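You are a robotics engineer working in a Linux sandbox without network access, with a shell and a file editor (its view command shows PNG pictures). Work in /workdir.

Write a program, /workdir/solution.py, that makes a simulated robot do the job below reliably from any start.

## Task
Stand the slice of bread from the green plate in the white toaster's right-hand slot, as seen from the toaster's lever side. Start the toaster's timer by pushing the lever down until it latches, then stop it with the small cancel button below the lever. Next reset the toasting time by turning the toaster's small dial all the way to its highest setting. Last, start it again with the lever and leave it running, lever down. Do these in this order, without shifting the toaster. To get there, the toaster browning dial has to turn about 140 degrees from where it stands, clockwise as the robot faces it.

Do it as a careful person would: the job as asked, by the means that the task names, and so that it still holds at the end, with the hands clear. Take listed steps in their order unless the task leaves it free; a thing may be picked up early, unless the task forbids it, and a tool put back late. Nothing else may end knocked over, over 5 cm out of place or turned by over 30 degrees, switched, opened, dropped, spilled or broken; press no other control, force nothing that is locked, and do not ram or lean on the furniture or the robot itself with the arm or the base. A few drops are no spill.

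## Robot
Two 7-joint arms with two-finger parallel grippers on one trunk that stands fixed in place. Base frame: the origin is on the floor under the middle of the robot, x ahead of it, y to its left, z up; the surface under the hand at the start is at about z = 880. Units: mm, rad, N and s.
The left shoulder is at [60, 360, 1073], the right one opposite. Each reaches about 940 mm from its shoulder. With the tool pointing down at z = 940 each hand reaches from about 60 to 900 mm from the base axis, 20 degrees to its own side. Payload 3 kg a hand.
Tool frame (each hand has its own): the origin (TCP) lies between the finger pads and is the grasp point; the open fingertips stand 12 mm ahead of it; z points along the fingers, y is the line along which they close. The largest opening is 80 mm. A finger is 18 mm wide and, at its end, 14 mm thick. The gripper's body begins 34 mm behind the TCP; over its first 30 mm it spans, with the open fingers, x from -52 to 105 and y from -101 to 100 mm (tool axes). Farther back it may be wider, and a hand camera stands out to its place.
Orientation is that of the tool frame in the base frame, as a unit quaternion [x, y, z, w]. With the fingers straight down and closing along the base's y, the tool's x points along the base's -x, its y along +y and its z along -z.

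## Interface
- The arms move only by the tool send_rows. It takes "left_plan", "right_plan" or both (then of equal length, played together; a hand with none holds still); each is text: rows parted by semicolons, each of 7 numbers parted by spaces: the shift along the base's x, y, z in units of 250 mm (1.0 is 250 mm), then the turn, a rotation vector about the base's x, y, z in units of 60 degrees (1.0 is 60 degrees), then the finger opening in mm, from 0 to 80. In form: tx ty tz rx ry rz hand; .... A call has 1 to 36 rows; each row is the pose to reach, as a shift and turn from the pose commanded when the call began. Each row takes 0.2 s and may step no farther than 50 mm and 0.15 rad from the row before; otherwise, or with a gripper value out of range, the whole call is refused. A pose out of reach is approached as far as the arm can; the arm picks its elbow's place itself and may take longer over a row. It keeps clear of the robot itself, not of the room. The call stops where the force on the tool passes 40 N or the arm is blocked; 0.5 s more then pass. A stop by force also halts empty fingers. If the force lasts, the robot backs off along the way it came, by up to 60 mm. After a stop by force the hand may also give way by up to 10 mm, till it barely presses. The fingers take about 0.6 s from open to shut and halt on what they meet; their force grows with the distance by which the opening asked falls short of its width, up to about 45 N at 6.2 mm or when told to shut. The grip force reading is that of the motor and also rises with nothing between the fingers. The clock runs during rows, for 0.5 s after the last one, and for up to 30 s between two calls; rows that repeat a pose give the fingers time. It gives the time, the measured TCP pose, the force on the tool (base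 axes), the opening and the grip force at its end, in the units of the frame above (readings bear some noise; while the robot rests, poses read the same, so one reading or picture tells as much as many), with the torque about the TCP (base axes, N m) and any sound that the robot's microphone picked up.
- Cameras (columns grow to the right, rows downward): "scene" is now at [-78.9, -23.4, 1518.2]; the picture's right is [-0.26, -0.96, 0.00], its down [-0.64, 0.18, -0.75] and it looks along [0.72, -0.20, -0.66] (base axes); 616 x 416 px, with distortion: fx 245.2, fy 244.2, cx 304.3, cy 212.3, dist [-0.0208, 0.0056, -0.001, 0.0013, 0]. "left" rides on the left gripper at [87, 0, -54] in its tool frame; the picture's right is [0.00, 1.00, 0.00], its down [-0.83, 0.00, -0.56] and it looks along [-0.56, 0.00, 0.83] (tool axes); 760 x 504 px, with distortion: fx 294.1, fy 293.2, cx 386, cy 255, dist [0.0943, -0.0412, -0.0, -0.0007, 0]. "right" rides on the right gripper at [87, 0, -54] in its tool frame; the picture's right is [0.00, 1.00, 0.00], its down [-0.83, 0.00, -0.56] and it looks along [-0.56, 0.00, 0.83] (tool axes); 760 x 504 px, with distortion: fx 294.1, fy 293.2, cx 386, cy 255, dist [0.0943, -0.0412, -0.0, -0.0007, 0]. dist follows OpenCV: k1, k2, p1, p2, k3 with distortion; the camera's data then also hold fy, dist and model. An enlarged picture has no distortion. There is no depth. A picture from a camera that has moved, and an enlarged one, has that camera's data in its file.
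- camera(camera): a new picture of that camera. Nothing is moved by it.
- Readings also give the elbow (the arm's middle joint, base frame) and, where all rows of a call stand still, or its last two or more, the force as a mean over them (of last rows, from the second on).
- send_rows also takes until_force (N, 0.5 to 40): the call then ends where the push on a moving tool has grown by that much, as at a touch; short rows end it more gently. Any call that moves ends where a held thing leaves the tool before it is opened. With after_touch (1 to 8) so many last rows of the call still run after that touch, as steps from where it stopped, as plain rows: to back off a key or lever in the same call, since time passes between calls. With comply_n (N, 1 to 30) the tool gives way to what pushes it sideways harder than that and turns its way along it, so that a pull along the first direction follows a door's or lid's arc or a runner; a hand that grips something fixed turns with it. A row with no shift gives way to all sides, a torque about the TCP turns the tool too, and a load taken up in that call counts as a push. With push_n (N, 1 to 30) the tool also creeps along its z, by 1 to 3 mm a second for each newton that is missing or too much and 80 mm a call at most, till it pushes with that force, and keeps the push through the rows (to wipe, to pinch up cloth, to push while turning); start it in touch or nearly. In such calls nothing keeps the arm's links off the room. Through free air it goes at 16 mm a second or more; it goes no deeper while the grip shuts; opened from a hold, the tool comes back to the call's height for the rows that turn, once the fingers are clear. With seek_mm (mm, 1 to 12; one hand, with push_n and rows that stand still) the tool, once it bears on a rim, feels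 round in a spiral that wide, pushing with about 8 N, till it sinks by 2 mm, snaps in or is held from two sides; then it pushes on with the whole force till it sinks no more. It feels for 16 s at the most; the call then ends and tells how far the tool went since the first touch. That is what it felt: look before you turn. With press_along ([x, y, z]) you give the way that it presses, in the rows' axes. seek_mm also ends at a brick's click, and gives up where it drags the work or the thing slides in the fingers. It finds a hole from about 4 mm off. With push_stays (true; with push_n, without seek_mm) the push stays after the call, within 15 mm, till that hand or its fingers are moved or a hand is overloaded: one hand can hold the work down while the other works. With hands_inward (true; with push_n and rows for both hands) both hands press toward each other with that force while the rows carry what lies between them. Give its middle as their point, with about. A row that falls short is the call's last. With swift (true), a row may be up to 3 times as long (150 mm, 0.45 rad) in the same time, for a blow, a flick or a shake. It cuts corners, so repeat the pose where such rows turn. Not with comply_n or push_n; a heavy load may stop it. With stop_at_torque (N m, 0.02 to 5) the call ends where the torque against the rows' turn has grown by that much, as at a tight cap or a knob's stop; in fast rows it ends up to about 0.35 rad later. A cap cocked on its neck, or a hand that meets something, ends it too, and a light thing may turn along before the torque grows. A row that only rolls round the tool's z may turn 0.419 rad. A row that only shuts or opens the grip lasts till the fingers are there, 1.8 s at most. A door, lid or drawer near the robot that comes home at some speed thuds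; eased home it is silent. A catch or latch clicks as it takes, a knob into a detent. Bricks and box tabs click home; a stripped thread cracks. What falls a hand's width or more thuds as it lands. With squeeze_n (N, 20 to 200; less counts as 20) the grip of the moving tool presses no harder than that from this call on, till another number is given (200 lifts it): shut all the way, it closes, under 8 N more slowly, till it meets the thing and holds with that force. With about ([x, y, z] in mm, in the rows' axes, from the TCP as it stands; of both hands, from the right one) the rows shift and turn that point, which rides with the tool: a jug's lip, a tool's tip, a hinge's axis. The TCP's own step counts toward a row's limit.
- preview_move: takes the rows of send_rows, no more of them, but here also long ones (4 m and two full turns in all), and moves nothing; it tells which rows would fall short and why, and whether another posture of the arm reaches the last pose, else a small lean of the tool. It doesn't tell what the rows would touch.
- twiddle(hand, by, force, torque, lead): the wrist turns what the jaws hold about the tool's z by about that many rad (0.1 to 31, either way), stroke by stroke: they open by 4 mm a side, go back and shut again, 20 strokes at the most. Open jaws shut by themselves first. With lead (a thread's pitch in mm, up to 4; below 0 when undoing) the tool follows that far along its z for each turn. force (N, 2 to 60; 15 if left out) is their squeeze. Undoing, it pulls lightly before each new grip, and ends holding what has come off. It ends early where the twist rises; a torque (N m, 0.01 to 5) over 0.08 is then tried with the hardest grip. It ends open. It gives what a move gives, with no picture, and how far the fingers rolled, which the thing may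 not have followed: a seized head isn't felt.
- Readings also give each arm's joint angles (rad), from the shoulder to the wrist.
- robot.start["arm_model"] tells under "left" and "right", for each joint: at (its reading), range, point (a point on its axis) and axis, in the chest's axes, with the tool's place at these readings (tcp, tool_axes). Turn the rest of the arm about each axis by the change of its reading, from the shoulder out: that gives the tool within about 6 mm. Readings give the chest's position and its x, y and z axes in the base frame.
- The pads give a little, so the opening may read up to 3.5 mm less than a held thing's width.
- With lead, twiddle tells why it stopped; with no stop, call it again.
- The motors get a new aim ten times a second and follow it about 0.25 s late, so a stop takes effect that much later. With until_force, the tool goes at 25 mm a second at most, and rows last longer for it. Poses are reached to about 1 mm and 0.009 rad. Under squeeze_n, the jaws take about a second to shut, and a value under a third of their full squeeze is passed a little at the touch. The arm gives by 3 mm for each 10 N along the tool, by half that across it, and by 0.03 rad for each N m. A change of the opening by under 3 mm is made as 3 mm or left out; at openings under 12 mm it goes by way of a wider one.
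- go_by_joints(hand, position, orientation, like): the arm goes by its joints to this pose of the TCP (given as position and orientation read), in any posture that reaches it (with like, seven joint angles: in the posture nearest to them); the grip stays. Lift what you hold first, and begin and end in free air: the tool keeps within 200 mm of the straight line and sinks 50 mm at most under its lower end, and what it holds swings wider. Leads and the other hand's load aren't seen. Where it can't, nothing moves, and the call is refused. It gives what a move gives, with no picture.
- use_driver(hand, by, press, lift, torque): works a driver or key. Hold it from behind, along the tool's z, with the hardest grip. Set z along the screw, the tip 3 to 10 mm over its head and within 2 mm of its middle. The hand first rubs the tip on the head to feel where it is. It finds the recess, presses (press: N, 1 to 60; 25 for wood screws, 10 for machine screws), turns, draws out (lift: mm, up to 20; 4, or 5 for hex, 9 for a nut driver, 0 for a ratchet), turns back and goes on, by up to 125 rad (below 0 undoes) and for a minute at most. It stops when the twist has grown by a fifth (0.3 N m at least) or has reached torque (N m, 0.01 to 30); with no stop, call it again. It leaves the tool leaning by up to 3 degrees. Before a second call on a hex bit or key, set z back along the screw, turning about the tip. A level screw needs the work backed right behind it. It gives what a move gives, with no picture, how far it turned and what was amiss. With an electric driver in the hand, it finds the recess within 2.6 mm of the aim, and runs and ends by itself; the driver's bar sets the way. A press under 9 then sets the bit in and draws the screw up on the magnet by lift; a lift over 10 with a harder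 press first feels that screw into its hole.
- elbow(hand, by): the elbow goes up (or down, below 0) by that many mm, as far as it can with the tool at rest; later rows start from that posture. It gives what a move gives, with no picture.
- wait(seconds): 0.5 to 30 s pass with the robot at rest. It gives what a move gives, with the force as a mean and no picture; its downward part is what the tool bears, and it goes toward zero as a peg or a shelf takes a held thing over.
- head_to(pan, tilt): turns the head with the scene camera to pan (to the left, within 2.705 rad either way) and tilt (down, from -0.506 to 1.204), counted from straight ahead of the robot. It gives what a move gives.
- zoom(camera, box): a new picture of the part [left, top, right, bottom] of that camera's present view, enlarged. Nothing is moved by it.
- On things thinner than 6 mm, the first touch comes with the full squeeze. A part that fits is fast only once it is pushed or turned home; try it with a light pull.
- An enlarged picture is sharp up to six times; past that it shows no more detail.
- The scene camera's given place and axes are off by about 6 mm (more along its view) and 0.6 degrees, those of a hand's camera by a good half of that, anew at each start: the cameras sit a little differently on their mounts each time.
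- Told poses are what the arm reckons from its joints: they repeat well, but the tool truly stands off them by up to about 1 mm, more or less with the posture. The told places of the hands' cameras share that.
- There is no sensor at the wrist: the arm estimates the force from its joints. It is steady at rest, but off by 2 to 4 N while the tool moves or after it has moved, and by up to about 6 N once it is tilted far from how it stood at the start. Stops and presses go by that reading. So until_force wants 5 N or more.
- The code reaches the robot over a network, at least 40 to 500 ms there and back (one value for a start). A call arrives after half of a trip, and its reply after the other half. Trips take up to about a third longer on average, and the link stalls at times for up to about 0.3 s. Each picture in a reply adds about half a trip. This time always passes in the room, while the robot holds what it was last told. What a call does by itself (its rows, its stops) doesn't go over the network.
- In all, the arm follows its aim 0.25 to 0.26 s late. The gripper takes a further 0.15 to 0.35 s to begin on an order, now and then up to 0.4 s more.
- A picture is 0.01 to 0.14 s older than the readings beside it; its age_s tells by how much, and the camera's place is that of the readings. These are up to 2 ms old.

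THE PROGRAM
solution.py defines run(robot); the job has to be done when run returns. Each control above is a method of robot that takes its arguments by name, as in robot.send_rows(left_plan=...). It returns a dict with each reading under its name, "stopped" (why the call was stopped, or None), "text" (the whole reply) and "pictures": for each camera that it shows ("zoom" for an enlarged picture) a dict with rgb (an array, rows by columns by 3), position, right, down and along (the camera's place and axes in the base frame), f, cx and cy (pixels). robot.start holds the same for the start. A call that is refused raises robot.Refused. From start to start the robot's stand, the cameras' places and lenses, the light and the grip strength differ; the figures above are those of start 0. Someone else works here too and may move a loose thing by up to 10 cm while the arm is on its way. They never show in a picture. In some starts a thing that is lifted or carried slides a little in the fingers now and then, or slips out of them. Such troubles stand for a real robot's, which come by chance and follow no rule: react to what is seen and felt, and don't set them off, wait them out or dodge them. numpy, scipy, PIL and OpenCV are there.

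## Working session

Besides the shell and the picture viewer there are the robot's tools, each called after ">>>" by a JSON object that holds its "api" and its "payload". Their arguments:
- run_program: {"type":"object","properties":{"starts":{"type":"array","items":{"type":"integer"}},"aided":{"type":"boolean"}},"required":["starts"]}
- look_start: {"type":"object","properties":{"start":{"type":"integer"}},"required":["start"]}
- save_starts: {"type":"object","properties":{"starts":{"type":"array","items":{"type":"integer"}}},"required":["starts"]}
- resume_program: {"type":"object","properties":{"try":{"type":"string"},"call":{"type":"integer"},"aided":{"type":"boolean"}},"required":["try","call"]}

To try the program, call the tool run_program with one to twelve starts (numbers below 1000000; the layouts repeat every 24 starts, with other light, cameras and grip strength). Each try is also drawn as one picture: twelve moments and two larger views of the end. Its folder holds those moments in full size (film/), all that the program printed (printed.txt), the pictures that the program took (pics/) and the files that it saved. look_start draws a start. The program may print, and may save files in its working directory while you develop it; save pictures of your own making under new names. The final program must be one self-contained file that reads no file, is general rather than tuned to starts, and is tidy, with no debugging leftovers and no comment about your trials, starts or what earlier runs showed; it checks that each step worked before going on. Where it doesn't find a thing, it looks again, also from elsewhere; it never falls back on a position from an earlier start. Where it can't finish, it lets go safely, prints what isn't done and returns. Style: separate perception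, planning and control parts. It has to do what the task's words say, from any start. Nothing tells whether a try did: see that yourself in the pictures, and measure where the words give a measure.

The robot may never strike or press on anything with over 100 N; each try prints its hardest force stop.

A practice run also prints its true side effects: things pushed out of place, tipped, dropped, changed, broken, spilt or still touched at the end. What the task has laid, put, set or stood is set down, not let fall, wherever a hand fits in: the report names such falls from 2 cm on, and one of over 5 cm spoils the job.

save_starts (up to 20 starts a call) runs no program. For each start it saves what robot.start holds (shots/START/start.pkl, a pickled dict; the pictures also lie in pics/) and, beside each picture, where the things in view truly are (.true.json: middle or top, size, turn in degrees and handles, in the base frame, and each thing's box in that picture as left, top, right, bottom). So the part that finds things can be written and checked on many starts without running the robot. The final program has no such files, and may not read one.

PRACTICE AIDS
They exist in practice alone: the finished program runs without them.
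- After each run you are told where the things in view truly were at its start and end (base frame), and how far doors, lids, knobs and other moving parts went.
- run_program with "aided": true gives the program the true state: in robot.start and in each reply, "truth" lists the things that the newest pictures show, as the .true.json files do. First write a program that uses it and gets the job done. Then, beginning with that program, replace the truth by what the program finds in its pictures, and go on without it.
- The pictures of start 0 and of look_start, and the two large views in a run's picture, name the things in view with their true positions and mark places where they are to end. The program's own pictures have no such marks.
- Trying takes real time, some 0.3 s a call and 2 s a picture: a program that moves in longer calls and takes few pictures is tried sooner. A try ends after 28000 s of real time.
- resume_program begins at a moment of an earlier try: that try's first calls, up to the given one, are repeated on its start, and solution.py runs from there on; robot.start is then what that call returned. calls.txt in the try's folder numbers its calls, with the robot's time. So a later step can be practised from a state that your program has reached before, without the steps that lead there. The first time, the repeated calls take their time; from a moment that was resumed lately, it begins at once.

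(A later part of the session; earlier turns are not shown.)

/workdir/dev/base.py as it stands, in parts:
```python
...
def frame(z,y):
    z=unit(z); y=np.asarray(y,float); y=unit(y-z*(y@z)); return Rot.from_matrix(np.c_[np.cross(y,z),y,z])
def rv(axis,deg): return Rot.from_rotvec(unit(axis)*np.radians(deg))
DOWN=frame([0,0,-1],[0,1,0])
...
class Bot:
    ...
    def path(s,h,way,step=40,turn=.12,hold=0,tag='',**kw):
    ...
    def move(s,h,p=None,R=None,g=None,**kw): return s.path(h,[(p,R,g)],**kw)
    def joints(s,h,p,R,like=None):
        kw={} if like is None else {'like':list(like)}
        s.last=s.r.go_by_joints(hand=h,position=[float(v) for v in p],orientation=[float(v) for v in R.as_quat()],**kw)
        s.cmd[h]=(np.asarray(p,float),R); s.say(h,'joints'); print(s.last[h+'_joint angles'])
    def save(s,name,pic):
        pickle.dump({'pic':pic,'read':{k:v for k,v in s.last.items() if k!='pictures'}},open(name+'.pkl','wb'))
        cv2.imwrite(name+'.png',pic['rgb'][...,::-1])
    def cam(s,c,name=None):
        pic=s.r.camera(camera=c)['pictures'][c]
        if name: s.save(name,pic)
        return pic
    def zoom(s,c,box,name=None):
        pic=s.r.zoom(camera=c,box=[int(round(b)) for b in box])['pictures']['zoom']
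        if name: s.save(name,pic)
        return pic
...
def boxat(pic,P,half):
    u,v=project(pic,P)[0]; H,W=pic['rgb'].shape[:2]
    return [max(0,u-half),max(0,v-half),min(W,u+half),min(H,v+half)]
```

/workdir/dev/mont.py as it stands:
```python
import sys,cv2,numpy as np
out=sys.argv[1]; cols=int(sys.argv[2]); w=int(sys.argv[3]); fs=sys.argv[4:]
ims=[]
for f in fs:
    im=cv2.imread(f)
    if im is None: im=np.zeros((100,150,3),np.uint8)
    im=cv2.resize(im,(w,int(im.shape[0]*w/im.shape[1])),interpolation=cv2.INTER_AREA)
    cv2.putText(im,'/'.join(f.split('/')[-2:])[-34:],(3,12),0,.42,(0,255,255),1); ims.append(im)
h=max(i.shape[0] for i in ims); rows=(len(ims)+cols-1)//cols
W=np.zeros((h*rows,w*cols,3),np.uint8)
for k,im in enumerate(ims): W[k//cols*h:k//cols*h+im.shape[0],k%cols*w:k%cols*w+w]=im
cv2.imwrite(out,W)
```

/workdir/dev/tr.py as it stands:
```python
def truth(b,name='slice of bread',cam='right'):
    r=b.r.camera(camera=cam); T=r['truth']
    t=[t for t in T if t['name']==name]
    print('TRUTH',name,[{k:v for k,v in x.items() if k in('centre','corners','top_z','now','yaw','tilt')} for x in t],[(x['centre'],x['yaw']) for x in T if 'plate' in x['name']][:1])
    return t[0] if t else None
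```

```bash
cd /workdir; d=runs/007_start0; head -24 $d/printed.txt | cut -c1-250; python3 dev/mont.py v/a.png 3 500 $d/i0.png $d/i1.png $d/i2.png $d/l0.png $d/l1.png $d/l2.png; tail -3 $d/calls.txt
```

```text
 left t 49.9 p [ 467.6  -32.4 1111.9] cmd [ 467.5  -32.4 1112.3] rerr 0.0 F [-1.6, -1.3, -3.2] T [0.06, -0.22, 0.08] w 5.9 1.0 stop None []
TRUTH slice of bread [{'centre': [468.0, -33.0, 1058.0], 'corners': [[413.0, -29.0, 1095.0], [414.0, -40.0, 1095.0], [522.0, -36.0, 1097.0], [522.0, -25.0, 1097.0]], 'top_z': 1120.0}] [([565.0, -110.0, 892.0], 90.0)]
 right t 52.8 p [ 639.9 -220.1 1170.3] cmd [ 640. -220. 1170.] rerr 0.4 F [-1.0, 0.9, -0.9] T [-0.09, -0.06, -0.02] w 80.0 0.1 stop None []
 left t 57.2 p [ 835.6   31.9 1199.1] cmd [ 840.   32. 1200.] rerr 0.3 F [-0.9, -0.1, -2.1] T [-0.11, -0.07, 0.17] w 5.9 0.8 stop None ['left hand out of reach, approached as far as the arm can: row 18 (row 18: the arm is stretched; short by 5.0 mm a
TRUTH slice of bread [{'centre': [836.0, 31.0, 1145.0], 'corners': [[781.0, 36.0, 1182.0], [782.0, 24.0, 1182.0], [890.0, 28.0, 1176.0], [890.0, 39.0, 1183.0]], 'top_z': 1207.0}] []
 left t 59.6 p [ 839.7   32.  1160.5] cmd [ 840.   32. 1160.] rerr 0.3 F [-0.9, -0.3, -1.9] T [-0.04, -0.07, 0.15] w 5.9 1.0 stop None []
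TRUTH slice of bread [{'centre': [840.0, 31.0, 1107.0], 'corners': [[786.0, 36.0, 1143.0], [786.0, 24.0, 1143.0], [894.0, 28.0, 1138.0], [894.0, 39.0, 1145.0]], 'top_z': 1168.0}] []
 left t 62.5 p [ 839.8   31.5 1111. ] cmd [ 840.   32. 1110.] rerr 0.3 F [-0.1, -1.5, -0.9] T [0.19, 0.12, 0.14] w 5.9 0.8 stop None []
TRUTH slice of bread [{'centre': [841.0, 31.0, 1057.0], 'corners': [[786.0, 35.0, 1094.0], [786.0, 24.0, 1094.0], [895.0, 28.0, 1088.0], [894.0, 39.0, 1096.0]], 'top_z': 1119.0}] [([565.0, -110.0, 892.0], 90.0)]
 left t 63.7 p [ 839.8   31.7 1101.1] cmd [ 840.   32. 1100.] rerr 0.3 F [-1.6, -1.2, -0.5] T [0.07, 0.01, 0.13] w 5.9 0.6 stop None []
TRUTH slice of bread [{'centre': [841.0, 30.0, 1052.0], 'corners': [[785.0, 33.0, 1088.0], [786.0, 22.0, 1081.0], [895.0, 27.0, 1083.0], [894.0, 39.0, 1089.0]], 'top_z': 1109.0}] []
 left t 64.8 p [ 839.7   31.5 1095.1] cmd [ 840.   32. 1095.] rerr 0.3 F [0.0, -0.4, -0.4] T [-0.01, 0.15, -0.01] w 5.9 0.8 stop None []
TRUTH slice of bread [{'centre': [841.0, 28.0, 1048.0], 'corners': [[785.0, 31.0, 1084.0], [786.0, 19.0, 1078.0], [895.0, 25.0, 1079.0], [895.0, 37.0, 1085.0]], 'top_z': 1103.0}] []
 left t 65.9 p [ 839.8   31.5 1090.3] cmd [ 840.   32. 1090.] rerr 0.3 F [-0.5, -0.3, -0.3] T [-0.06, 0.05, 0.08] w 5.9 0.4 stop None []
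TRUTH slice of bread [{'centre': [841.0, 27.0, 1045.0], 'corners': [[785.0, 32.0, 1080.0], [786.0, 20.0, 1075.0], [895.0, 23.0, 1076.0], [895.0, 35.0, 1081.0]], 'top_z': 1098.0}] []
 left t 68.6 p [ 839.7   31.6 1090.3] cmd [ 840.   32. 1090.] rerr 0.3 F [-0.4, -0.3, -0.9] T [-0.07, 0.05, 0.07] w 30.1 0.1 stop None []
TRUTH slice of bread [{'centre': [841.0, 25.0, 1054.0], 'corners': [[787.0, 27.0, 1084.0], [787.0, 16.0, 1091.0], [896.0, 17.0, 1091.0], [888.0, 37.0, 1009.0]], 'top_z': 1111.0}] [([565.0, -110.0, 892.0], 90.0)]
 left t 70.1 p [ 800.    32.8 1159. ] cmd [ 800.   32. 1160.] rerr 0.2 F [-0.1, 0.0, -2.3] T [0.01, -0.03, 0.11] w 30.1 0.1 stop None []
TRUTH slice of bread [{'centre': [841.0, 25.0, 1054.0], 'corners': [[795.0, 35.0, 1009.0], [787.0, 15.0, 1091.0], [896.0, 15.0, 1091.0], [888.0, 37.0, 1009.0]], 'top_z': 1111.0}] [([565.0, -110.0, 892.0], 90.0)]
 right t 72.1 p [ 600.  -119.9 1079.7] cmd [ 600. -120. 1080.] rerr 0.6 F [-0.6, -0.3, 0.2] T [0.06, -0.04, 0.14] w 80.0 0.1 stop None []
 left t 74.0 p [ 696.6   60.5 1075.4] cmd [ 697.   60. 1075.] rerr 0.1 F [-1.1, -0.8, -1.3] T [-0.07, -0.17, 0.16] w 0.0 34.8 stop None []
 left t 75.6 p [ 696.7   60.  1060.6] cmd [ 697.   60. 1060.] rerr 0.1 F [-1.8, -1.3, -1.3] T [-0.15, -0.01, 0.22] w 0.0 34.8 stop None []
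TRUTH toaster lever [{'centre': [821.0, 60.0, 1006.0], 'now': -0.0}] [([565.0, -110.0, 892.0], 90.0)]
 left t 77.1 p [ 696.8   60.1 1045.5] cmd [ 697.   60. 1045.] rerr 0.1 F [-1.7, 0.2, 0.0] T [-0.14, 0.03, 0.26] w 0.0 34.6 stop None []
98 87.1 s camera
99 88.4 s send_rows
100 88.5 s camera
```

View /workdir/v/a.png

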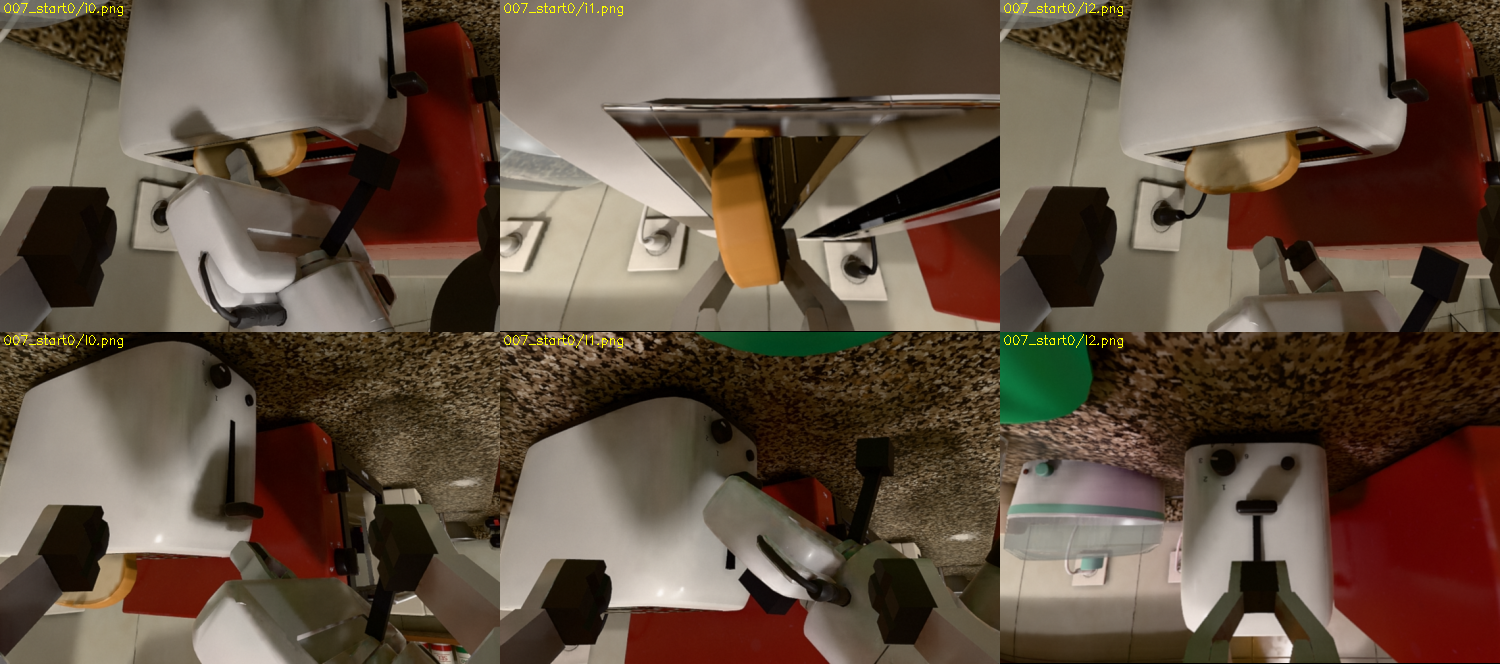

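```bash
cd /workdir; cat > dev/e6.py <<'EOF'
def tt(b):
    T=b.r.camera(camera='right')['truth']
    print('  T',[(t['name'][8:14],t['centre'],t.get('now',t.get('yaw'))) for t in T if t['name'].startswith('toaster')])
def run(robot):
    b=Bot(robot); b.grip['left']=0
    R=rv(Y,-45)*DOWN
    for name,p0,x1 in (('lever',[665,60,964],690),('dial',[680,30,921],700),('face',[685,60,921],710)):
        b.move('left',[660,p0[1],p0[2]],R,step=20)
        b.move('left',p0,R,step=20)
        b.move('left',[x1,p0[1],p0[2]],R,step=1,until_force=5,tag=name)
        tt(b)
        b.move('left',[660,p0[1],p0[2]],R,step=20)
    b.move('left',[680,112,920],R,g=30,step=20)
    for x in (694,696,698,700,701,702,703):
        b.move('left',[x,112,920],R,step=1,until_force=8,tag='btn')
        tt(b)
    p=b.cam('right'); b.zoom('right',boxat(p,[700,60,950],120),'c0')
    b.move('left',[660,112,920],R,step=20)
    tt(b)
    p=b.cam('right','c1')
EOF
cat dev/base.py dev/tr.py dev/e6.py > solution.py
```

```text
(no output)
```

>>> {"api": "resume_program", "payload": {"try": "007_start0", "call": 100, "aided": true}}

```text
start 0: the program ran to its end; ended at 125 s after 35 calls; force stops 0; side effects: none; picture: runs/008_start0/film.png
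truly, at the start (base frame, mm): slice of bread middle [566.0, -109.0, 898.0]; toaster lever middle [821.0, 60.0, 1006.0], slid to -0.0 (shut 0.0, open 76.0); toaster cancel button middle [715.0, 90.0, 918.0], slid to -0.0 (shut 0.0, open 2.0); toaster browning dial middle [712.0, 30.0, 918.0], turned to 100.0 degrees (shut 0.0, open 250.0); little oven temperature dial middle [683.0, 269.0, 1072.0], turned to -0.0 degrees (shut 0.0, open 270.0); little oven timer dial middle [683.0, 269.0, 974.0], turned to 0.0 degrees (shut 0.0, open 270.0); milk feeding bottle middle [680.0, -300.0, 939.0], turned -90.0 degrees; painted plate middle [565.0, -110.0, 892.0], turned 90.0 degrees; yoghurt milk glass middle [725.0, -219.0, 911.0], turned 90.0 degrees; lamb cube middle [570.0, -388.0, 902.0], turned 110.0 degrees; little oven door middle [697.0, 489.0, 1023.0], turned to -0.0 degrees (shut 0.0, open 88.0); yoghurt maker cover middle [890.0, -210.0, 994.0], turned -90.0 degrees; lamb cube middle [530.0, -410.0, 902.0], turned 130.0 degrees; yoghurt maker button middle [791.0, -210.0, 896.0], slid to -0.0 (shut 0.0, open 3.0); painted plate middle [555.0, -410.0, 892.0], turned 90.0 degrees; lamb cube middle [570.0, -432.0, 902.0], turned 90.0 degrees
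truly, at the end (base frame, mm): slice of bread middle [842.0, 24.0, 1055.0]; toaster lever middle [821.0, 60.0, 1006.0], slid to -0.0 (shut 0.0, open 76.0); toaster cancel button middle [715.0, 90.0, 918.0], slid to -0.0 (shut 0.0, open 2.0); toaster browning dial middle [712.0, 30.0, 918.0], turned to 100.0 degrees (shut 0.0, open 250.0); little oven timer dial middle [683.0, 269.0, 974.0], turned to 0.0 degrees (shut 0.0, open 270.0); painted plate middle [565.0, -110.0, 892.0], turned 90.0 degrees; toaster middle [852.0, 60.0, 975.0], turned -90.0 degrees; little oven temperature dial middle [683.0, 269.0, 1072.0], turned to -0.0 degrees (shut 0.0, open 270.0); yoghurt milk glass middle [725.0, -219.0, 911.0], turned 90.0 degrees; milk feeding bottle middle [680.0, -300.0, 939.0], turned -90.0 degrees; yoghurt maker button middle [791.0, -210.0, 896.0], slid to -0.0 (shut 0.0, open 3.0); nut drawer middle [664.0, 345.0, 720.0], slid to 0.0 (shut 0.0, open 350.0); yoghurt maker cover middle [890.0, -210.0, 994.0], turned -90.0 degrees; lamb cube middle [570.0, -388.0, 902.0], turned 110.0 degrees; lamb cube middle [530.0, -410.0, 902.0], turned 130.0 degrees; painted plate middle [555.0, -410.0, 892.0], turned 90.0 degrees
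truly, parts that move: toaster lever slides from 0 (shut) to 76 (open) mm: -0 at the start, -0 to 75.6 on the way, -0 at the end; toaster cancel button slides from 0 (shut) to 2 (open) mm: -0 at the start, -0 to 2 on the way, -0 at the end; toaster browning dial turns from 0 (shut) to 250 (open) degrees: 100 at the start, 100 to 100 on the way, 100 at the end; little oven temperature dial turns from 0 (shut) to 270 (open) degrees: -0 at the start, -0 to -0 on the way, -0 at the end; little oven timer dial turns from 0 (shut) to 270 (open) degrees: 0 at the start, 0 to 0 on the way, 0 at the end; little oven door turns from 0 (shut) to 88 (open) degrees: -0 at the start, -0 to -0 on the way, -0 at the end; yoghurt maker button slides from 0 (shut) to 3 (open) mm: -0 at the start, -0 to -0 on the way, -0 at the end; thyme drawer slides from 0 (shut) to 105 (open) mm: -0 at the start, -0 to -0 on the way, -0 at the end
1.0], 75.4), ('cancel', [715.0, 90.0, 918.0], -0.0), ('browni', [712.0, 30.0, 918.0], 100.0), ('', [852.0, 60.0, 975.0], -90.0), ('cord', [1014.0, 159.0, 977.0], None)]
btn left t 117.1 p [696.2 113.  920.3] cmd [696. 112. 920.] rerr 0.4 F [-3.1, -2.1, -2.1] T [-0.04, -0.22, 0.22] w 30.1 0.0 stop None []
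  T [('lever', [821.0, 60.0, 931.0], 75.4), ('cancel', [715.0, 90.0, 918.0], -0.0), ('browni', [712.0, 30.0, 918.0], 100.0), ('', [852.0, 60.0, 975.0], -90.0), ('cord', [1014.0, 159.0, 977.0], None)]
btn left t 118.3 p [697.6 112.5 920.3] cmd [698. 112. 920.] rerr 0.4 F [-3.1, -1.4, -2.3] T [-0.1, -0.19, 0.12] w 30.1 0.1 stop None []
  T [('lever', [821.0, 60.0, 931.0], 75.4), ('cancel', [715.0, 90.0, 918.0], -0.0), ('browni', [712.0, 30.0, 918.0], 100.0), ('', [852.0, 60.0, 975.0], -90.0), ('cord', [1014.0, 159.0, 977.0], None)]
btn left t 119.5 p [699.9 112.5 920.7] cmd [700. 112. 920.] rerr 0.4 F [-4.3, -0.6, -1.1] T [-0.03, -0.14, 0.04] w 29.8 0.0 stop None ['heard: pop, click']
  T [('lever', [821.0, 60.0, 1006.0], -0.0), ('cancel', [717.0, 90.0, 918.0], 1.5), ('browni', [712.0, 30.0, 918.0], 100.0), ('', [852.0, 60.0, 975.0], -90.0), ('cord', [1014.0, 159.0, 977.0], None)]
btn left t 120.6 p [700.4 112.5 920.7] cmd [701. 112. 920.] rerr 0.4 F [-4.6, -2.1, -1.7] T [-0.06, -0.13, 0.05] w 30.1 0.3 stop None []
  T [('lever', [821.0, 60.0, 1006.0], -0.0), ('cancel', [717.0, 90.0, 918.0], 1.9), ('browni', [712.0, 30.0, 918.0], 100.0), ('', [852.0, 60.0, 975.0], -90.0), ('cord', [1014.0, 159.0, 977.0], None)]
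btn left t 121.6 p [700.7 112.4 920.8] cmd [702. 112. 920.] rerr 0.5 F [-8.4, 0.3, -2.2] T [-0.04, -0.11, 0.0] w 29.8 0.1 stop None []
  T [('lever', [821.0, 60.0, 1006.0], -0.0), ('cancel', [717.0, 90.0, 918.0], 2.0), ('browni', [712.0, 30.0, 918.0], 100.0), ('', [852.0, 60.0, 975.0], -90.0), ('cord', [1014.0, 159.0, 977.0], None)]
btn left t 122.6 p [700.8 112.5 920.8] cmd [703. 112. 920.] rerr 0.5 F [-9.4, -0.9, -1.9] T [-0.06, -0.1, -0.02] w 30.1 0.0 stop None []
  T [('lever', [821.0, 60.0, 1006.0], -0.0), ('cancel', [717.0, 90.0, 918.0], 2.0), ('browni', [712.0, 30.0, 918.0], 100.0), ('', [852.0, 60.0, 975.0], -90.0), ('cord', [1014.0, 159.0, 977.0], None)]
 left t 124.5 p [660.3 112.  921.2] cmd [660. 112. 920.] rerr 0.4 F [-0.5, -1.2, -2.5] T [-0.18, 0.1, 0.32] w 30.1 0.1 stop None []
  T [('lever', [821.0, 60.0, 1006.0], -0.0), ('cancel', [715.0, 90.0, 918.0], -0.0), ('browni', [712.0, 30.0, 918.0], 100.0), ('', [852.0, 60.0, 975.0], -90.0)]
```

```bash
cd /workdir; d=$(ls -d runs/* | tail -1); echo $d; head -18 $d/printed.txt | cut -c1-250
```

```text
runs/008_start0
 left t 89.8 p [660.3  60.6 963.4] cmd [660.  60. 964.] rerr 0.1 F [-2.5, 0.5, -1.3] T [-0.3, 0.14, 0.26] w 0.0 34.9 stop None []
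 left t 90.7 p [664.8  60.2 963.7] cmd [665.  60. 964.] rerr 0.1 F [-2.5, -0.3, -1.1] T [-0.21, 0.09, 0.18] w 0.0 34.9 stop None []
lever left t 94.5 p [677.8  59.6 963.2] cmd [690.  60. 964.] rerr 0.2 F [-2.3, -0.2, -1.5] T [-0.17, -0.12, 0.15] w 0.0 34.8 stop stopped in row 16 (left hand): the force on the tool changed by as much as was asked; the commanded pose now lies on the
  T [('lever', [821.0, 60.0, 931.0], 75.5), ('cancel', [715.0, 90.0, 918.0], -0.0), ('browni', [712.0, 30.0, 918.0], 100.0), ('', [852.0, 60.0, 975.0], -90.0)]
 left t 95.7 p [659.9  60.5 964.4] cmd [660.  60. 964.] rerr 0.3 F [-1.0, -0.7, -1.8] T [-0.01, -0.11, 0.1] w 0.0 35.2 stop None []
 left t 96.9 p [660.4  30.7 922.2] cmd [660.  30. 921.] rerr 0.3 F [-2.2, 0.6, -1.1] T [-0.22, -0.12, 0.14] w 0.0 34.3 stop None []
 left t 97.9 p [680.8  31.1 921.3] cmd [680.  30. 921.] rerr 0.3 F [-2.9, -0.3, -2.3] T [-0.04, -0.18, 0.12] w 0.0 34.7 stop None []
dial left t 101.4 p [691.3  29.6 921.2] cmd [700.  30. 921.] rerr 0.2 F [-2.3, 0.7, -1.6] T [-0.18, 0.06, 0.04] w 0.0 34.9 stop stopped in row 15 (left hand): the force on the tool changed by as much as was asked; the commanded pose now lies on the r
  T [('lever', [821.0, 60.0, 931.0], 75.5), ('cancel', [715.0, 90.0, 918.0], -0.0), ('browni', [712.0, 30.0, 918.0], 100.0), ('', [852.0, 60.0, 975.0], -90.0)]
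 left t 102.6 p [660.5  30.8 921.3] cmd [660.  30. 921.] rerr 0.3 F [-0.8, 0.1, -1.4] T [-0.15, 0.04, 0.24] w 0.0 34.3 stop None []
 left t 103.7 p [659.7  61.6 920.8] cmd [660.  60. 921.] rerr 0.3 F [-1.3, -0.9, -2.1] T [-0.17, -0.07, 0.12] w 0.0 34.3 stop None []
 left t 104.7 p [685.2  61.4 921.3] cmd [685.  60. 921.] rerr 0.2 F [-2.5, -0.1, -2.3] T [-0.29, -0.16, 0.0] w 0.0 34.5 stop None []
face left t 109.8 p [703.4  60.6 920.8] cmd [710.  60. 921.] rerr 0.2 F [-2.5, 0.2, -1.7] T [-0.07, -0.11, 0.0] w 0.0 35.1 stop stopped in row 22 (left hand): the force on the tool changed by as much as was asked; the commanded pose now lies on the r
  T [('lever', [821.0, 60.0, 931.0], 75.5), ('cancel', [715.0, 90.0, 918.0], -0.0), ('browni', [712.0, 30.0, 918.0], 100.0), ('', [852.0, 60.0, 975.0], -90.0), ('cord', [1014.0, 159.0, 977.0], None)]
 left t 111.2 p [659.8  60.7 920.9] cmd [660.  60. 921.] rerr 0.2 F [-1.0, -1.2, -2.0] T [-0.02, -0.01, 0.2] w 0.0 34.6 stop None []
 left t 112.4 p [680.1 112.1 920. ] cmd [680. 112. 920.] rerr 0.4 F [-1.3, -2.0, -2.6] T [0.08, -0.12, 0.22] w 30.1 0.1 stop None []
btn left t 115.9 p [694.1 112.3 920.5] cmd [694. 112. 920.] rerr 0.4 F [-2.5, -1.1, -2.0] T [-0.07, -0.19, 0.19] w 30.1 0.1 stop None []
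  T [('lever', [821.0, 60.0, 931.0], 75.4), ('cancel', [715.0, 90.0, 918.0], -0.0), ('browni', [712.0, 30.0, 918.0], 100.0), ('', [852.0, 60.0, 975.0], -90.0), ('cord', [1014.0, 159.0, 977.0], None)]
```

```bash
cd /workdir; tail -1 runs/008_start0/calls.txt; cat > dev/e7.py <<'EOF'
def tt(b,cam='left'):
    r=b.r.camera(camera=cam); T=r['truth']
    print('  T',[(t['name'][8:14],t['centre'],t.get('now',t.get('yaw'))) for t in T if t['name'] in('toaster','toaster browning dial')])
    return r['pictures'][cam]
def run(robot):
    b=Bot(robot); b.grip['left']=30
    R0=rv(Y,-44)*DOWN
    c=np.array([701,30,918.]); off=np.array([0,0,2.5])
    def P(phi,back=0): r=rv(X,phi); return c+r.apply(off)-[back,0,0], r*R0
    b.move('left',*P(0,35),g=34,step=20)
    b.save('d0',tt(b))
    b.path('left',[P(-20,35),P(-20,0)],step=6,until_force=6)
    for k in range(6):
        b.move('left',g=19,hold=2)
        b.save(f'g{k}',tt(b))
        b.path('left',[P(a) for a in range(-17,11,3)],tag='turn',stop_at_torque=.4)
        tt(b)
        b.move('left',g=32,hold=2)
        b.path('left',[P(a) for a in range(4,-21,-6)])
    b.path('left',[P(-20,35),P(0,35)],step=6)
    b.save('d1',tt(b))
    p=b.cam('right'); b.zoom('right',boxat(p,[700,60,950],120),'c0')
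EOF
cat dev/base.py dev/tr.py dev/e7.py > solution.py
```

```text
135 124.8 s camera
```

>>> {"api": "resume_program", "payload": {"try": "008_start0", "call": 135, "aided": true}}

```text
start 0: the program ran to its end; ended at 184 s after 43 calls; force stops 0; side effects: none; picture: runs/009_start0/film.png
truly, at the start (base frame, mm): slice of bread middle [566.0, -109.0, 898.0]; toaster lever middle [821.0, 60.0, 1006.0], slid to -0.0 (shut 0.0, open 76.0); toaster cancel button middle [715.0, 90.0, 918.0], slid to -0.0 (shut 0.0, open 2.0); toaster browning dial middle [712.0, 30.0, 918.0], turned to 100.0 degrees (shut 0.0, open 250.0); little oven temperature dial middle [683.0, 269.0, 1072.0], turned to -0.0 degrees (shut 0.0, open 270.0); little oven timer dial middle [683.0, 269.0, 974.0], turned to 0.0 degrees (shut 0.0, open 270.0); milk feeding bottle middle [680.0, -300.0, 939.0], turned -90.0 degrees; painted plate middle [565.0, -110.0, 892.0], turned 90.0 degrees; yoghurt milk glass middle [725.0, -219.0, 911.0], turned 90.0 degrees; lamb cube middle [570.0, -388.0, 902.0], turned 110.0 degrees; little oven door middle [697.0, 489.0, 1023.0], turned to -0.0 degrees (shut 0.0, open 88.0); yoghurt maker cover middle [890.0, -210.0, 994.0], turned -90.0 degrees; lamb cube middle [530.0, -410.0, 902.0], turned 130.0 degrees; yoghurt maker button middle [791.0, -210.0, 896.0], slid to -0.0 (shut 0.0, open 3.0); painted plate middle [555.0, -410.0, 892.0], turned 90.0 degrees; lamb cube middle [570.0, -432.0, 902.0], turned 90.0 degrees
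truly, at the end (base frame, mm): slice of bread middle [842.0, 25.0, 1055.0]; toaster lever middle [821.0, 61.0, 1006.0], slid to -0.0 (shut 0.0, open 76.0); toaster cancel button middle [715.0, 91.0, 918.0], slid to -0.0 (shut 0.0, open 2.0); toaster browning dial middle [712.0, 31.0, 918.0], turned to 250.0 degrees (shut 0.0, open 250.0); painted plate middle [565.0, -110.0, 892.0], turned 90.0 degrees; toaster middle [852.0, 60.0, 975.0], turned -90.0 degrees; yoghurt milk glass middle [725.0, -219.0, 911.0], turned 90.0 degrees; little oven timer dial middle [683.0, 269.0, 974.0], turned to 0.0 degrees (shut 0.0, open 270.0); milk feeding bottle middle [680.0, -300.0, 939.0], turned -90.0 degrees; yoghurt maker button middle [791.0, -210.0, 896.0], slid to -0.0 (shut 0.0, open 3.0); little oven temperature dial middle [683.0, 269.0, 1072.0], turned to -0.0 degrees (shut 0.0, open 270.0); yoghurt maker cover middle [890.0, -210.0, 994.0], turned -90.0 degrees; lamb cube middle [570.0, -388.0, 902.0], turned 110.0 degrees; yoghurt maker middle [890.0, -210.0, 918.0], turned -90.0 degrees; lamb cube middle [530.0, -410.0, 902.0], turned 130.0 degrees; painted plate middle [555.0, -410.0, 892.0], turned 90.0 degrees
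truly, parts that move: toaster lever slides from 0 (shut) to 76 (open) mm: -0 at the start, -0 to 75.5 on the way, -0 at the end; toaster cancel button slides from 0 (shut) to 2 (open) mm: -0 at the start, -0 to 2 on the way, -0 at the end; toaster browning dial turns from 0 (shut) to 250 (open) degrees: 100 at the start, 100 to 250 on the way, 250 at the end; little oven temperature dial turns from 0 (shut) to 270 (open) degrees: -0 at the start, -0 to -0 on the way, -0 at the end; little oven timer dial turns from 0 (shut) to 270 (open) degrees: 0 at the start, 0 to 0 on the way, 0 at the end; little oven door turns from 0 (shut) to 88 (open) degrees: -0 at the start, -0 to -0 on the way, -0 at the end; yoghurt maker button slides from 0 (shut) to 3 (open) mm: -0 at the start, -0 to -0 on the way, -0 at the end; nut drawer slides from 0 (shut) to 350 (open) mm: 0 at the start, 0 to 0 on the way, 0 at the end
5.1 p [700.6  31.  920. ] cmd [701.   30.9 920.3] rerr 0.5 F [-1.0, 0.0, -2.2] T [-0.28, 0.0, 0.01] w 32.2 0.0 stop None []
 left t 156.7 p [700.7  31.  919.7] cmd [701.   30.9 920.3] rerr 0.5 F [-0.4, -0.4, -2.3] T [-0.23, 0.07, 0.07] w 23.2 27.3 stop None []
  T [('browni', [711.0, 31.0, 918.0], 190.5), ('', [852.0, 61.0, 975.0], -90.0)]
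turn left t 159.6 p [700.5  30.6 920. ] cmd [701.   29.6 920.5] rerr 0.5 F [-0.7, 1.4, -1.7] T [-0.04, 0.21, 0.08] w 23.2 26.9 stop None ['heard: click']
  T [('browni', [711.0, 31.0, 918.0], 220.5), ('', [852.0, 61.0, 975.0], -90.0)]
 left t 161.4 p [700.4  30.2 920.1] cmd [701.   29.6 920.5] rerr 0.5 F [-0.3, 0.1, -1.6] T [-0.06, 0.22, 0.13] w 32.2 0.1 stop None []
 left t 163.0 p [700.4  31.1 920.5] cmd [701.   30.9 920.3] rerr 0.4 F [-0.7, 0.2, -1.7] T [-0.27, -0.06, 0.07] w 32.2 0.0 stop None []
 left t 165.2 p [701.1  31.3 920.1] cmd [701.   30.9 920.3] rerr 0.2 F [-0.9, -0.3, -1.7] T [-0.25, -0.1, 0.03] w 23.2 26.7 stop None []
  T [('browni', [711.0, 31.0, 918.0], 220.3), ('', [852.0, 61.0, 975.0], -90.0)]
turn left t 168.1 p [701.   30.7 920.3] cmd [701.   29.6 920.5] rerr 0.3 F [-1.3, 1.0, -1.1] T [-0.22, -0.1, 0.18] w 23.2 26.8 stop None ['heard: click']
  T [('browni', [711.0, 31.0, 918.0], 250.0), ('', [852.0, 61.0, 975.0], -90.0)]
 left t 169.9 p [700.8  29.9 920.3] cmd [701.   29.6 920.5] rerr 0.3 F [-1.2, -0.7, -0.5] T [-0.17, -0.02, 0.18] w 32.2 0.1 stop None []
 left t 171.5 p [700.5  31.7 920. ] cmd [701.   30.9 920.3] rerr 0.4 F [-1.3, 0.0, -2.2] T [-0.18, -0.05, 0.11] w 32.2 0.1 stop None []
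 left t 173.7 p [700.8  31.2 920.1] cmd [701.   30.9 920.3] rerr 0.4 F [-0.5, 0.4, -1.5] T [-0.22, 0.01, 0.0] w 23.2 26.8 stop None []
  T [('browni', [711.0, 31.0, 918.0], 250.0), ('', [852.0, 61.0, 975.0], -90.0)]
turn left t 177.4 p [700.5  30.7 918.5] cmd [701.   29.6 920.5] rerr 0.7 F [-2.8, 0.3, -1.4] T [-0.3, 0.12, 0.18] w 22.9 25.7 stop None []
  T [('browni', [712.0, 31.0, 918.0], 250.0), ('', [852.0, 60.0, 975.0], -90.0)]
 left t 179.2 p [701.1  30.  919.9] cmd [701.   29.6 920.5] rerr 0.3 F [-1.2, -1.1, -1.6] T [0.03, -0.05, 0.27] w 31.9 0.0 stop None []
 left t 180.8 p [700.8  31.2 920.4] cmd [701.   30.9 920.3] rerr 0.4 F [-1.1, -0.3, -1.6] T [-0.24, -0.04, 0.12] w 31.9 0.1 stop None []
 left t 183.3 p [665.9  30.5 919.9] cmd [666.   30.  920.5] rerr 0.5 F [-1.4, -0.5, -2.6] T [-0.05, 0.01, 0.14] w 31.9 0.1 stop None []
  T [('browni', [712.0, 31.0, 918.0], 250.0), ('', [852.0, 60.0, 975.0], -90.0)]
```

```bash
cd /workdir; d=$(ls -d runs/* | tail -1); echo $d; head -24 $d/printed.txt | cut -c1-200;  python3 dev/mont.py v/a.png 3 500 $d/d0.png $d/g1.png $d/d1.png
```

```text
runs/009_start0
 left t 126.7 p [666.3  30.7 919.9] cmd [666.   30.  920.5] rerr 0.4 F [-1.0, -0.1, -1.3] T [-0.12, -0.11, 0.2] w 34.1 0.0 stop None []
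  T [('browni', [712.0, 30.0, 918.0], 100.0), ('', [852.0, 60.0, 975.0], -90.0)]
 left t 129.6 p [700.5  31.2 919.5] cmd [701.   30.9 920.3] rerr 0.5 F [-1.3, -1.6, -1.9] T [-0.08, 0.02, 0.26] w 34.1 0.0 stop None []
 left t 131.2 p [700.6  30.7 919.8] cmd [701.   30.9 920.3] rerr 0.5 F [-0.9, -2.8, -2.1] T [-0.22, 0.01, 0.13] w 23.2 26.2 stop None []
  T [('browni', [712.0, 31.0, 918.0], 100.5), ('', [852.0, 60.0, 975.0], -90.0)]
turn left t 134.1 p [700.5  30.2 920. ] cmd [701.   29.6 920.5] rerr 0.5 F [-2.2, -0.8, -2.0] T [-0.13, 0.07, -0.01] w 23.2 26.8 stop None []
  T [('browni', [712.0, 31.0, 918.0], 130.7), ('', [852.0, 60.0, 975.0], -90.0)]
 left t 135.9 p [700.5  30.2 920. ] cmd [701.   29.6 920.5] rerr 0.5 F [-1.5, -0.1, -2.0] T [-0.14, -0.02, 0.23] w 32.2 0.0 stop None []
 left t 137.7 p [701.   31.5 919.9] cmd [701.   30.9 920.3] rerr 0.5 F [-1.4, -0.3, -2.2] T [-0.16, 0.04, 0.2] w 32.2 0.1 stop None []
 left t 139.8 p [701.1  31.2 920. ] cmd [701.   30.9 920.3] rerr 0.5 F [-1.5, 0.0, -2.3] T [-0.23, 0.07, 0.2] w 23.2 26.6 stop None []
  T [('browni', [711.0, 31.0, 918.0], 130.6), ('', [852.0, 61.0, 975.0], -90.0)]
turn left t 142.7 p [701.   30.2 920.1] cmd [701.   29.6 920.5] rerr 0.4 F [-0.6, 1.5, -1.8] T [0.12, 0.14, 0.0] w 23.2 26.0 stop None ['heard: click']
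  T [('browni', [711.0, 31.0, 918.0], 160.5), ('', [852.0, 61.0, 975.0], -90.0)]
 left t 144.6 p [700.8  29.9 920.1] cmd [701.   29.6 920.5] rerr 0.3 F [-1.3, 0.4, -1.9] T [0.08, -0.02, 0.12] w 32.2 0.1 stop None []
 left t 146.4 p [700.7  31.1 920. ] cmd [701.   30.9 920.3] rerr 0.5 F [-1.0, -0.3, -3.1] T [-0.35, -0.04, 0.19] w 32.2 0.2 stop None []
 left t 148.5 p [700.7  31.1 920.1] cmd [701.   30.9 920.3] rerr 0.5 F [-0.9, -0.4, -2.9] T [-0.35, 0.0, 0.2] w 23.2 26.8 stop None []
  T [('browni', [711.0, 31.0, 918.0], 160.3), ('', [852.0, 61.0, 975.0], -90.0)]
turn left t 151.4 p [700.8  30.4 919.8] cmd [701.   29.6 920.5] rerr 0.3 F [-2.6, 1.9, -1.6] T [-0.16, -0.05, 0.05] w 23.2 27.0 stop None []
  T [('browni', [711.0, 31.0, 918.0], 190.4), ('', [852.0, 61.0, 975.0], -90.0)]
 left t 153.4 p [700.7  30.1 919.8] cmd [701.   29.6 920.5] rerr 0.4 F [-2.5, 0.3, -2.0] T [-0.16, -0.09, 0.06] w 32.2 0.0 stop None []
 left t 155.1 p [700.6  31.  920. ] cmd [701.   30.9 920.3] rerr 0.5 F [-1.0, 0.0, -2.2] T [-0.28, 0.0, 0.01] w 32.2 0.0 stop None []
 left t 156.7 p [700.7  31.  919.7] cmd [701.   30.9 920.3] rerr 0.5 F [-0.4, -0.4, -2.3] T [-0.23, 0.07, 0.07] w 23.2 27.3 stop None []
  T [('browni', [711.0, 31.0, 918.0], 190.5), ('', [852.0, 61.0, 975.0], -90.0)]
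turn left t 159.6 p [700.5  30.6 920. ] cmd [701.   29.6 920.5] rerr 0.5 F [-0.7, 1.4, -1.7] T [-0.04, 0.21, 0.08] w 23.2 26.9 stop None ['heard: click']
```

View /workdir/v/a.png

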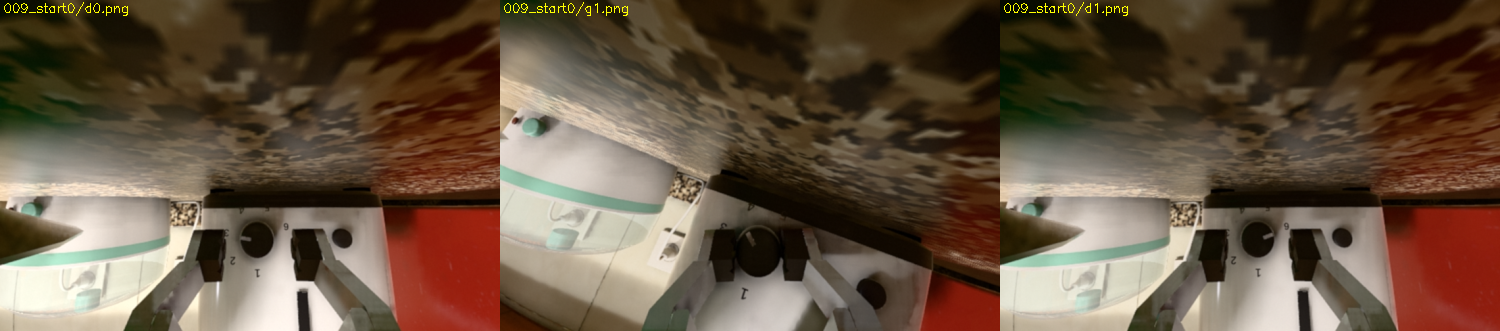

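```bash
cd /workdir; cat > dev/e8.py <<'EOF'
LOG=open('log.txt','w')
_p=print
def print(*a): _p(*a,file=LOG,flush=True)
def run(robot):
    b=Bot(robot)
    t=[t for t in robot.start['truth'] if t['name']=='slice of bread'][0]; c0=c=np.array(t['centre'])
    d=np.array([t for t in robot.start['truth'] if t['name']=='toaster lever'][0]['handles'][0])
    b.move('right',c+[60,0,200],rv(Y,15)*DOWN,g=24)
    t=truth(b); c=np.array(t['centre'])
    b.move('left',[400,150,1150],DOWN)
    R=frame(rv(Z,-18).apply([1,0,0]),[0,0,1])
    b.joints('left',[c[0]-170,c[1]+30,1050],R,like=[1.1,.5,.1,2.35,-2.2,1.6,1.3])
    b.move('left',[c[0]-200,c[1],925],R,g=40)
    a=rv(Z,10).apply(X); Rp=rv(Z,10)*DOWN
    for k in range(2):
        s=c+a*71; s[2]=899+12
        b.move('right',s+[0,0,30],Rp)
        c=np.array(truth(b)['centre'])
    if np.linalg.norm(c-c0)>3: _p('MOVED',c-c0); return
    b.move('right',s,Rp,step=5,until_force=5)
    e=s-a*15; e[2]=895+12
    b.path('right',[(e,Rp),(e-a*75,Rp)],step=4,until_force=8)
    e=e-a*75
    b.path('right',[(e+a*5,Rp),(e+a*5+[0,0,60],Rp),(c+[-46,-90,230],DOWN)])
    t=truth(b); c=np.array(t['centre'])
    B=rv(Z,10)*rv(Y,8); a=B.apply(X); n=B.apply(Z)
    R=frame(rv(n,-28).apply(a),n); z=R.apply(Z)
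    g=c-a*49; g[2]=912
    b.move('left',g-z*40,R,g=40)
    b.move('left',g,R,step=8,until_force=6)
    b.move('left',g=5,hold=3)
    truth(b,cam='left')
    b.move('right',c0+[50,-200,280],DOWN)
    ax=B.apply(Y); piv=g+a*105
    way=[(piv+rv(ax,t).apply(g-piv)+[0,0,t*.2],rv(ax,t)*R) for t in range(5,83,7)]
    b.path('left',way,step=20)
    truth(b,cam='left')
    R=rv(Y,-30)*DOWN
    for p in ([c0[0]+20,c0[1],1100],[d[0]-60,d[1]-60,1190],[d[0]+130,d[1]-28,1195]):
        b.move('left',p,R,step=25)
        t=truth(b,cam='left')
        if t: _p(np.array(t['centre'])-p,end='')
    b.move('left',[d[0]+130,d[1]-28,1105],R,step=10)
    t=truth(b,cam='left')
    b.move('left',g=30,hold=3)
    b.move('left',[d[0]+90,d[1]-28,1160],R)
    t=truth(b,cam='left'); _p(t and t['centre'])
EOF
cat dev/base.py dev/tr.py dev/e8.py > solution.py
```

```text
(no output)
```

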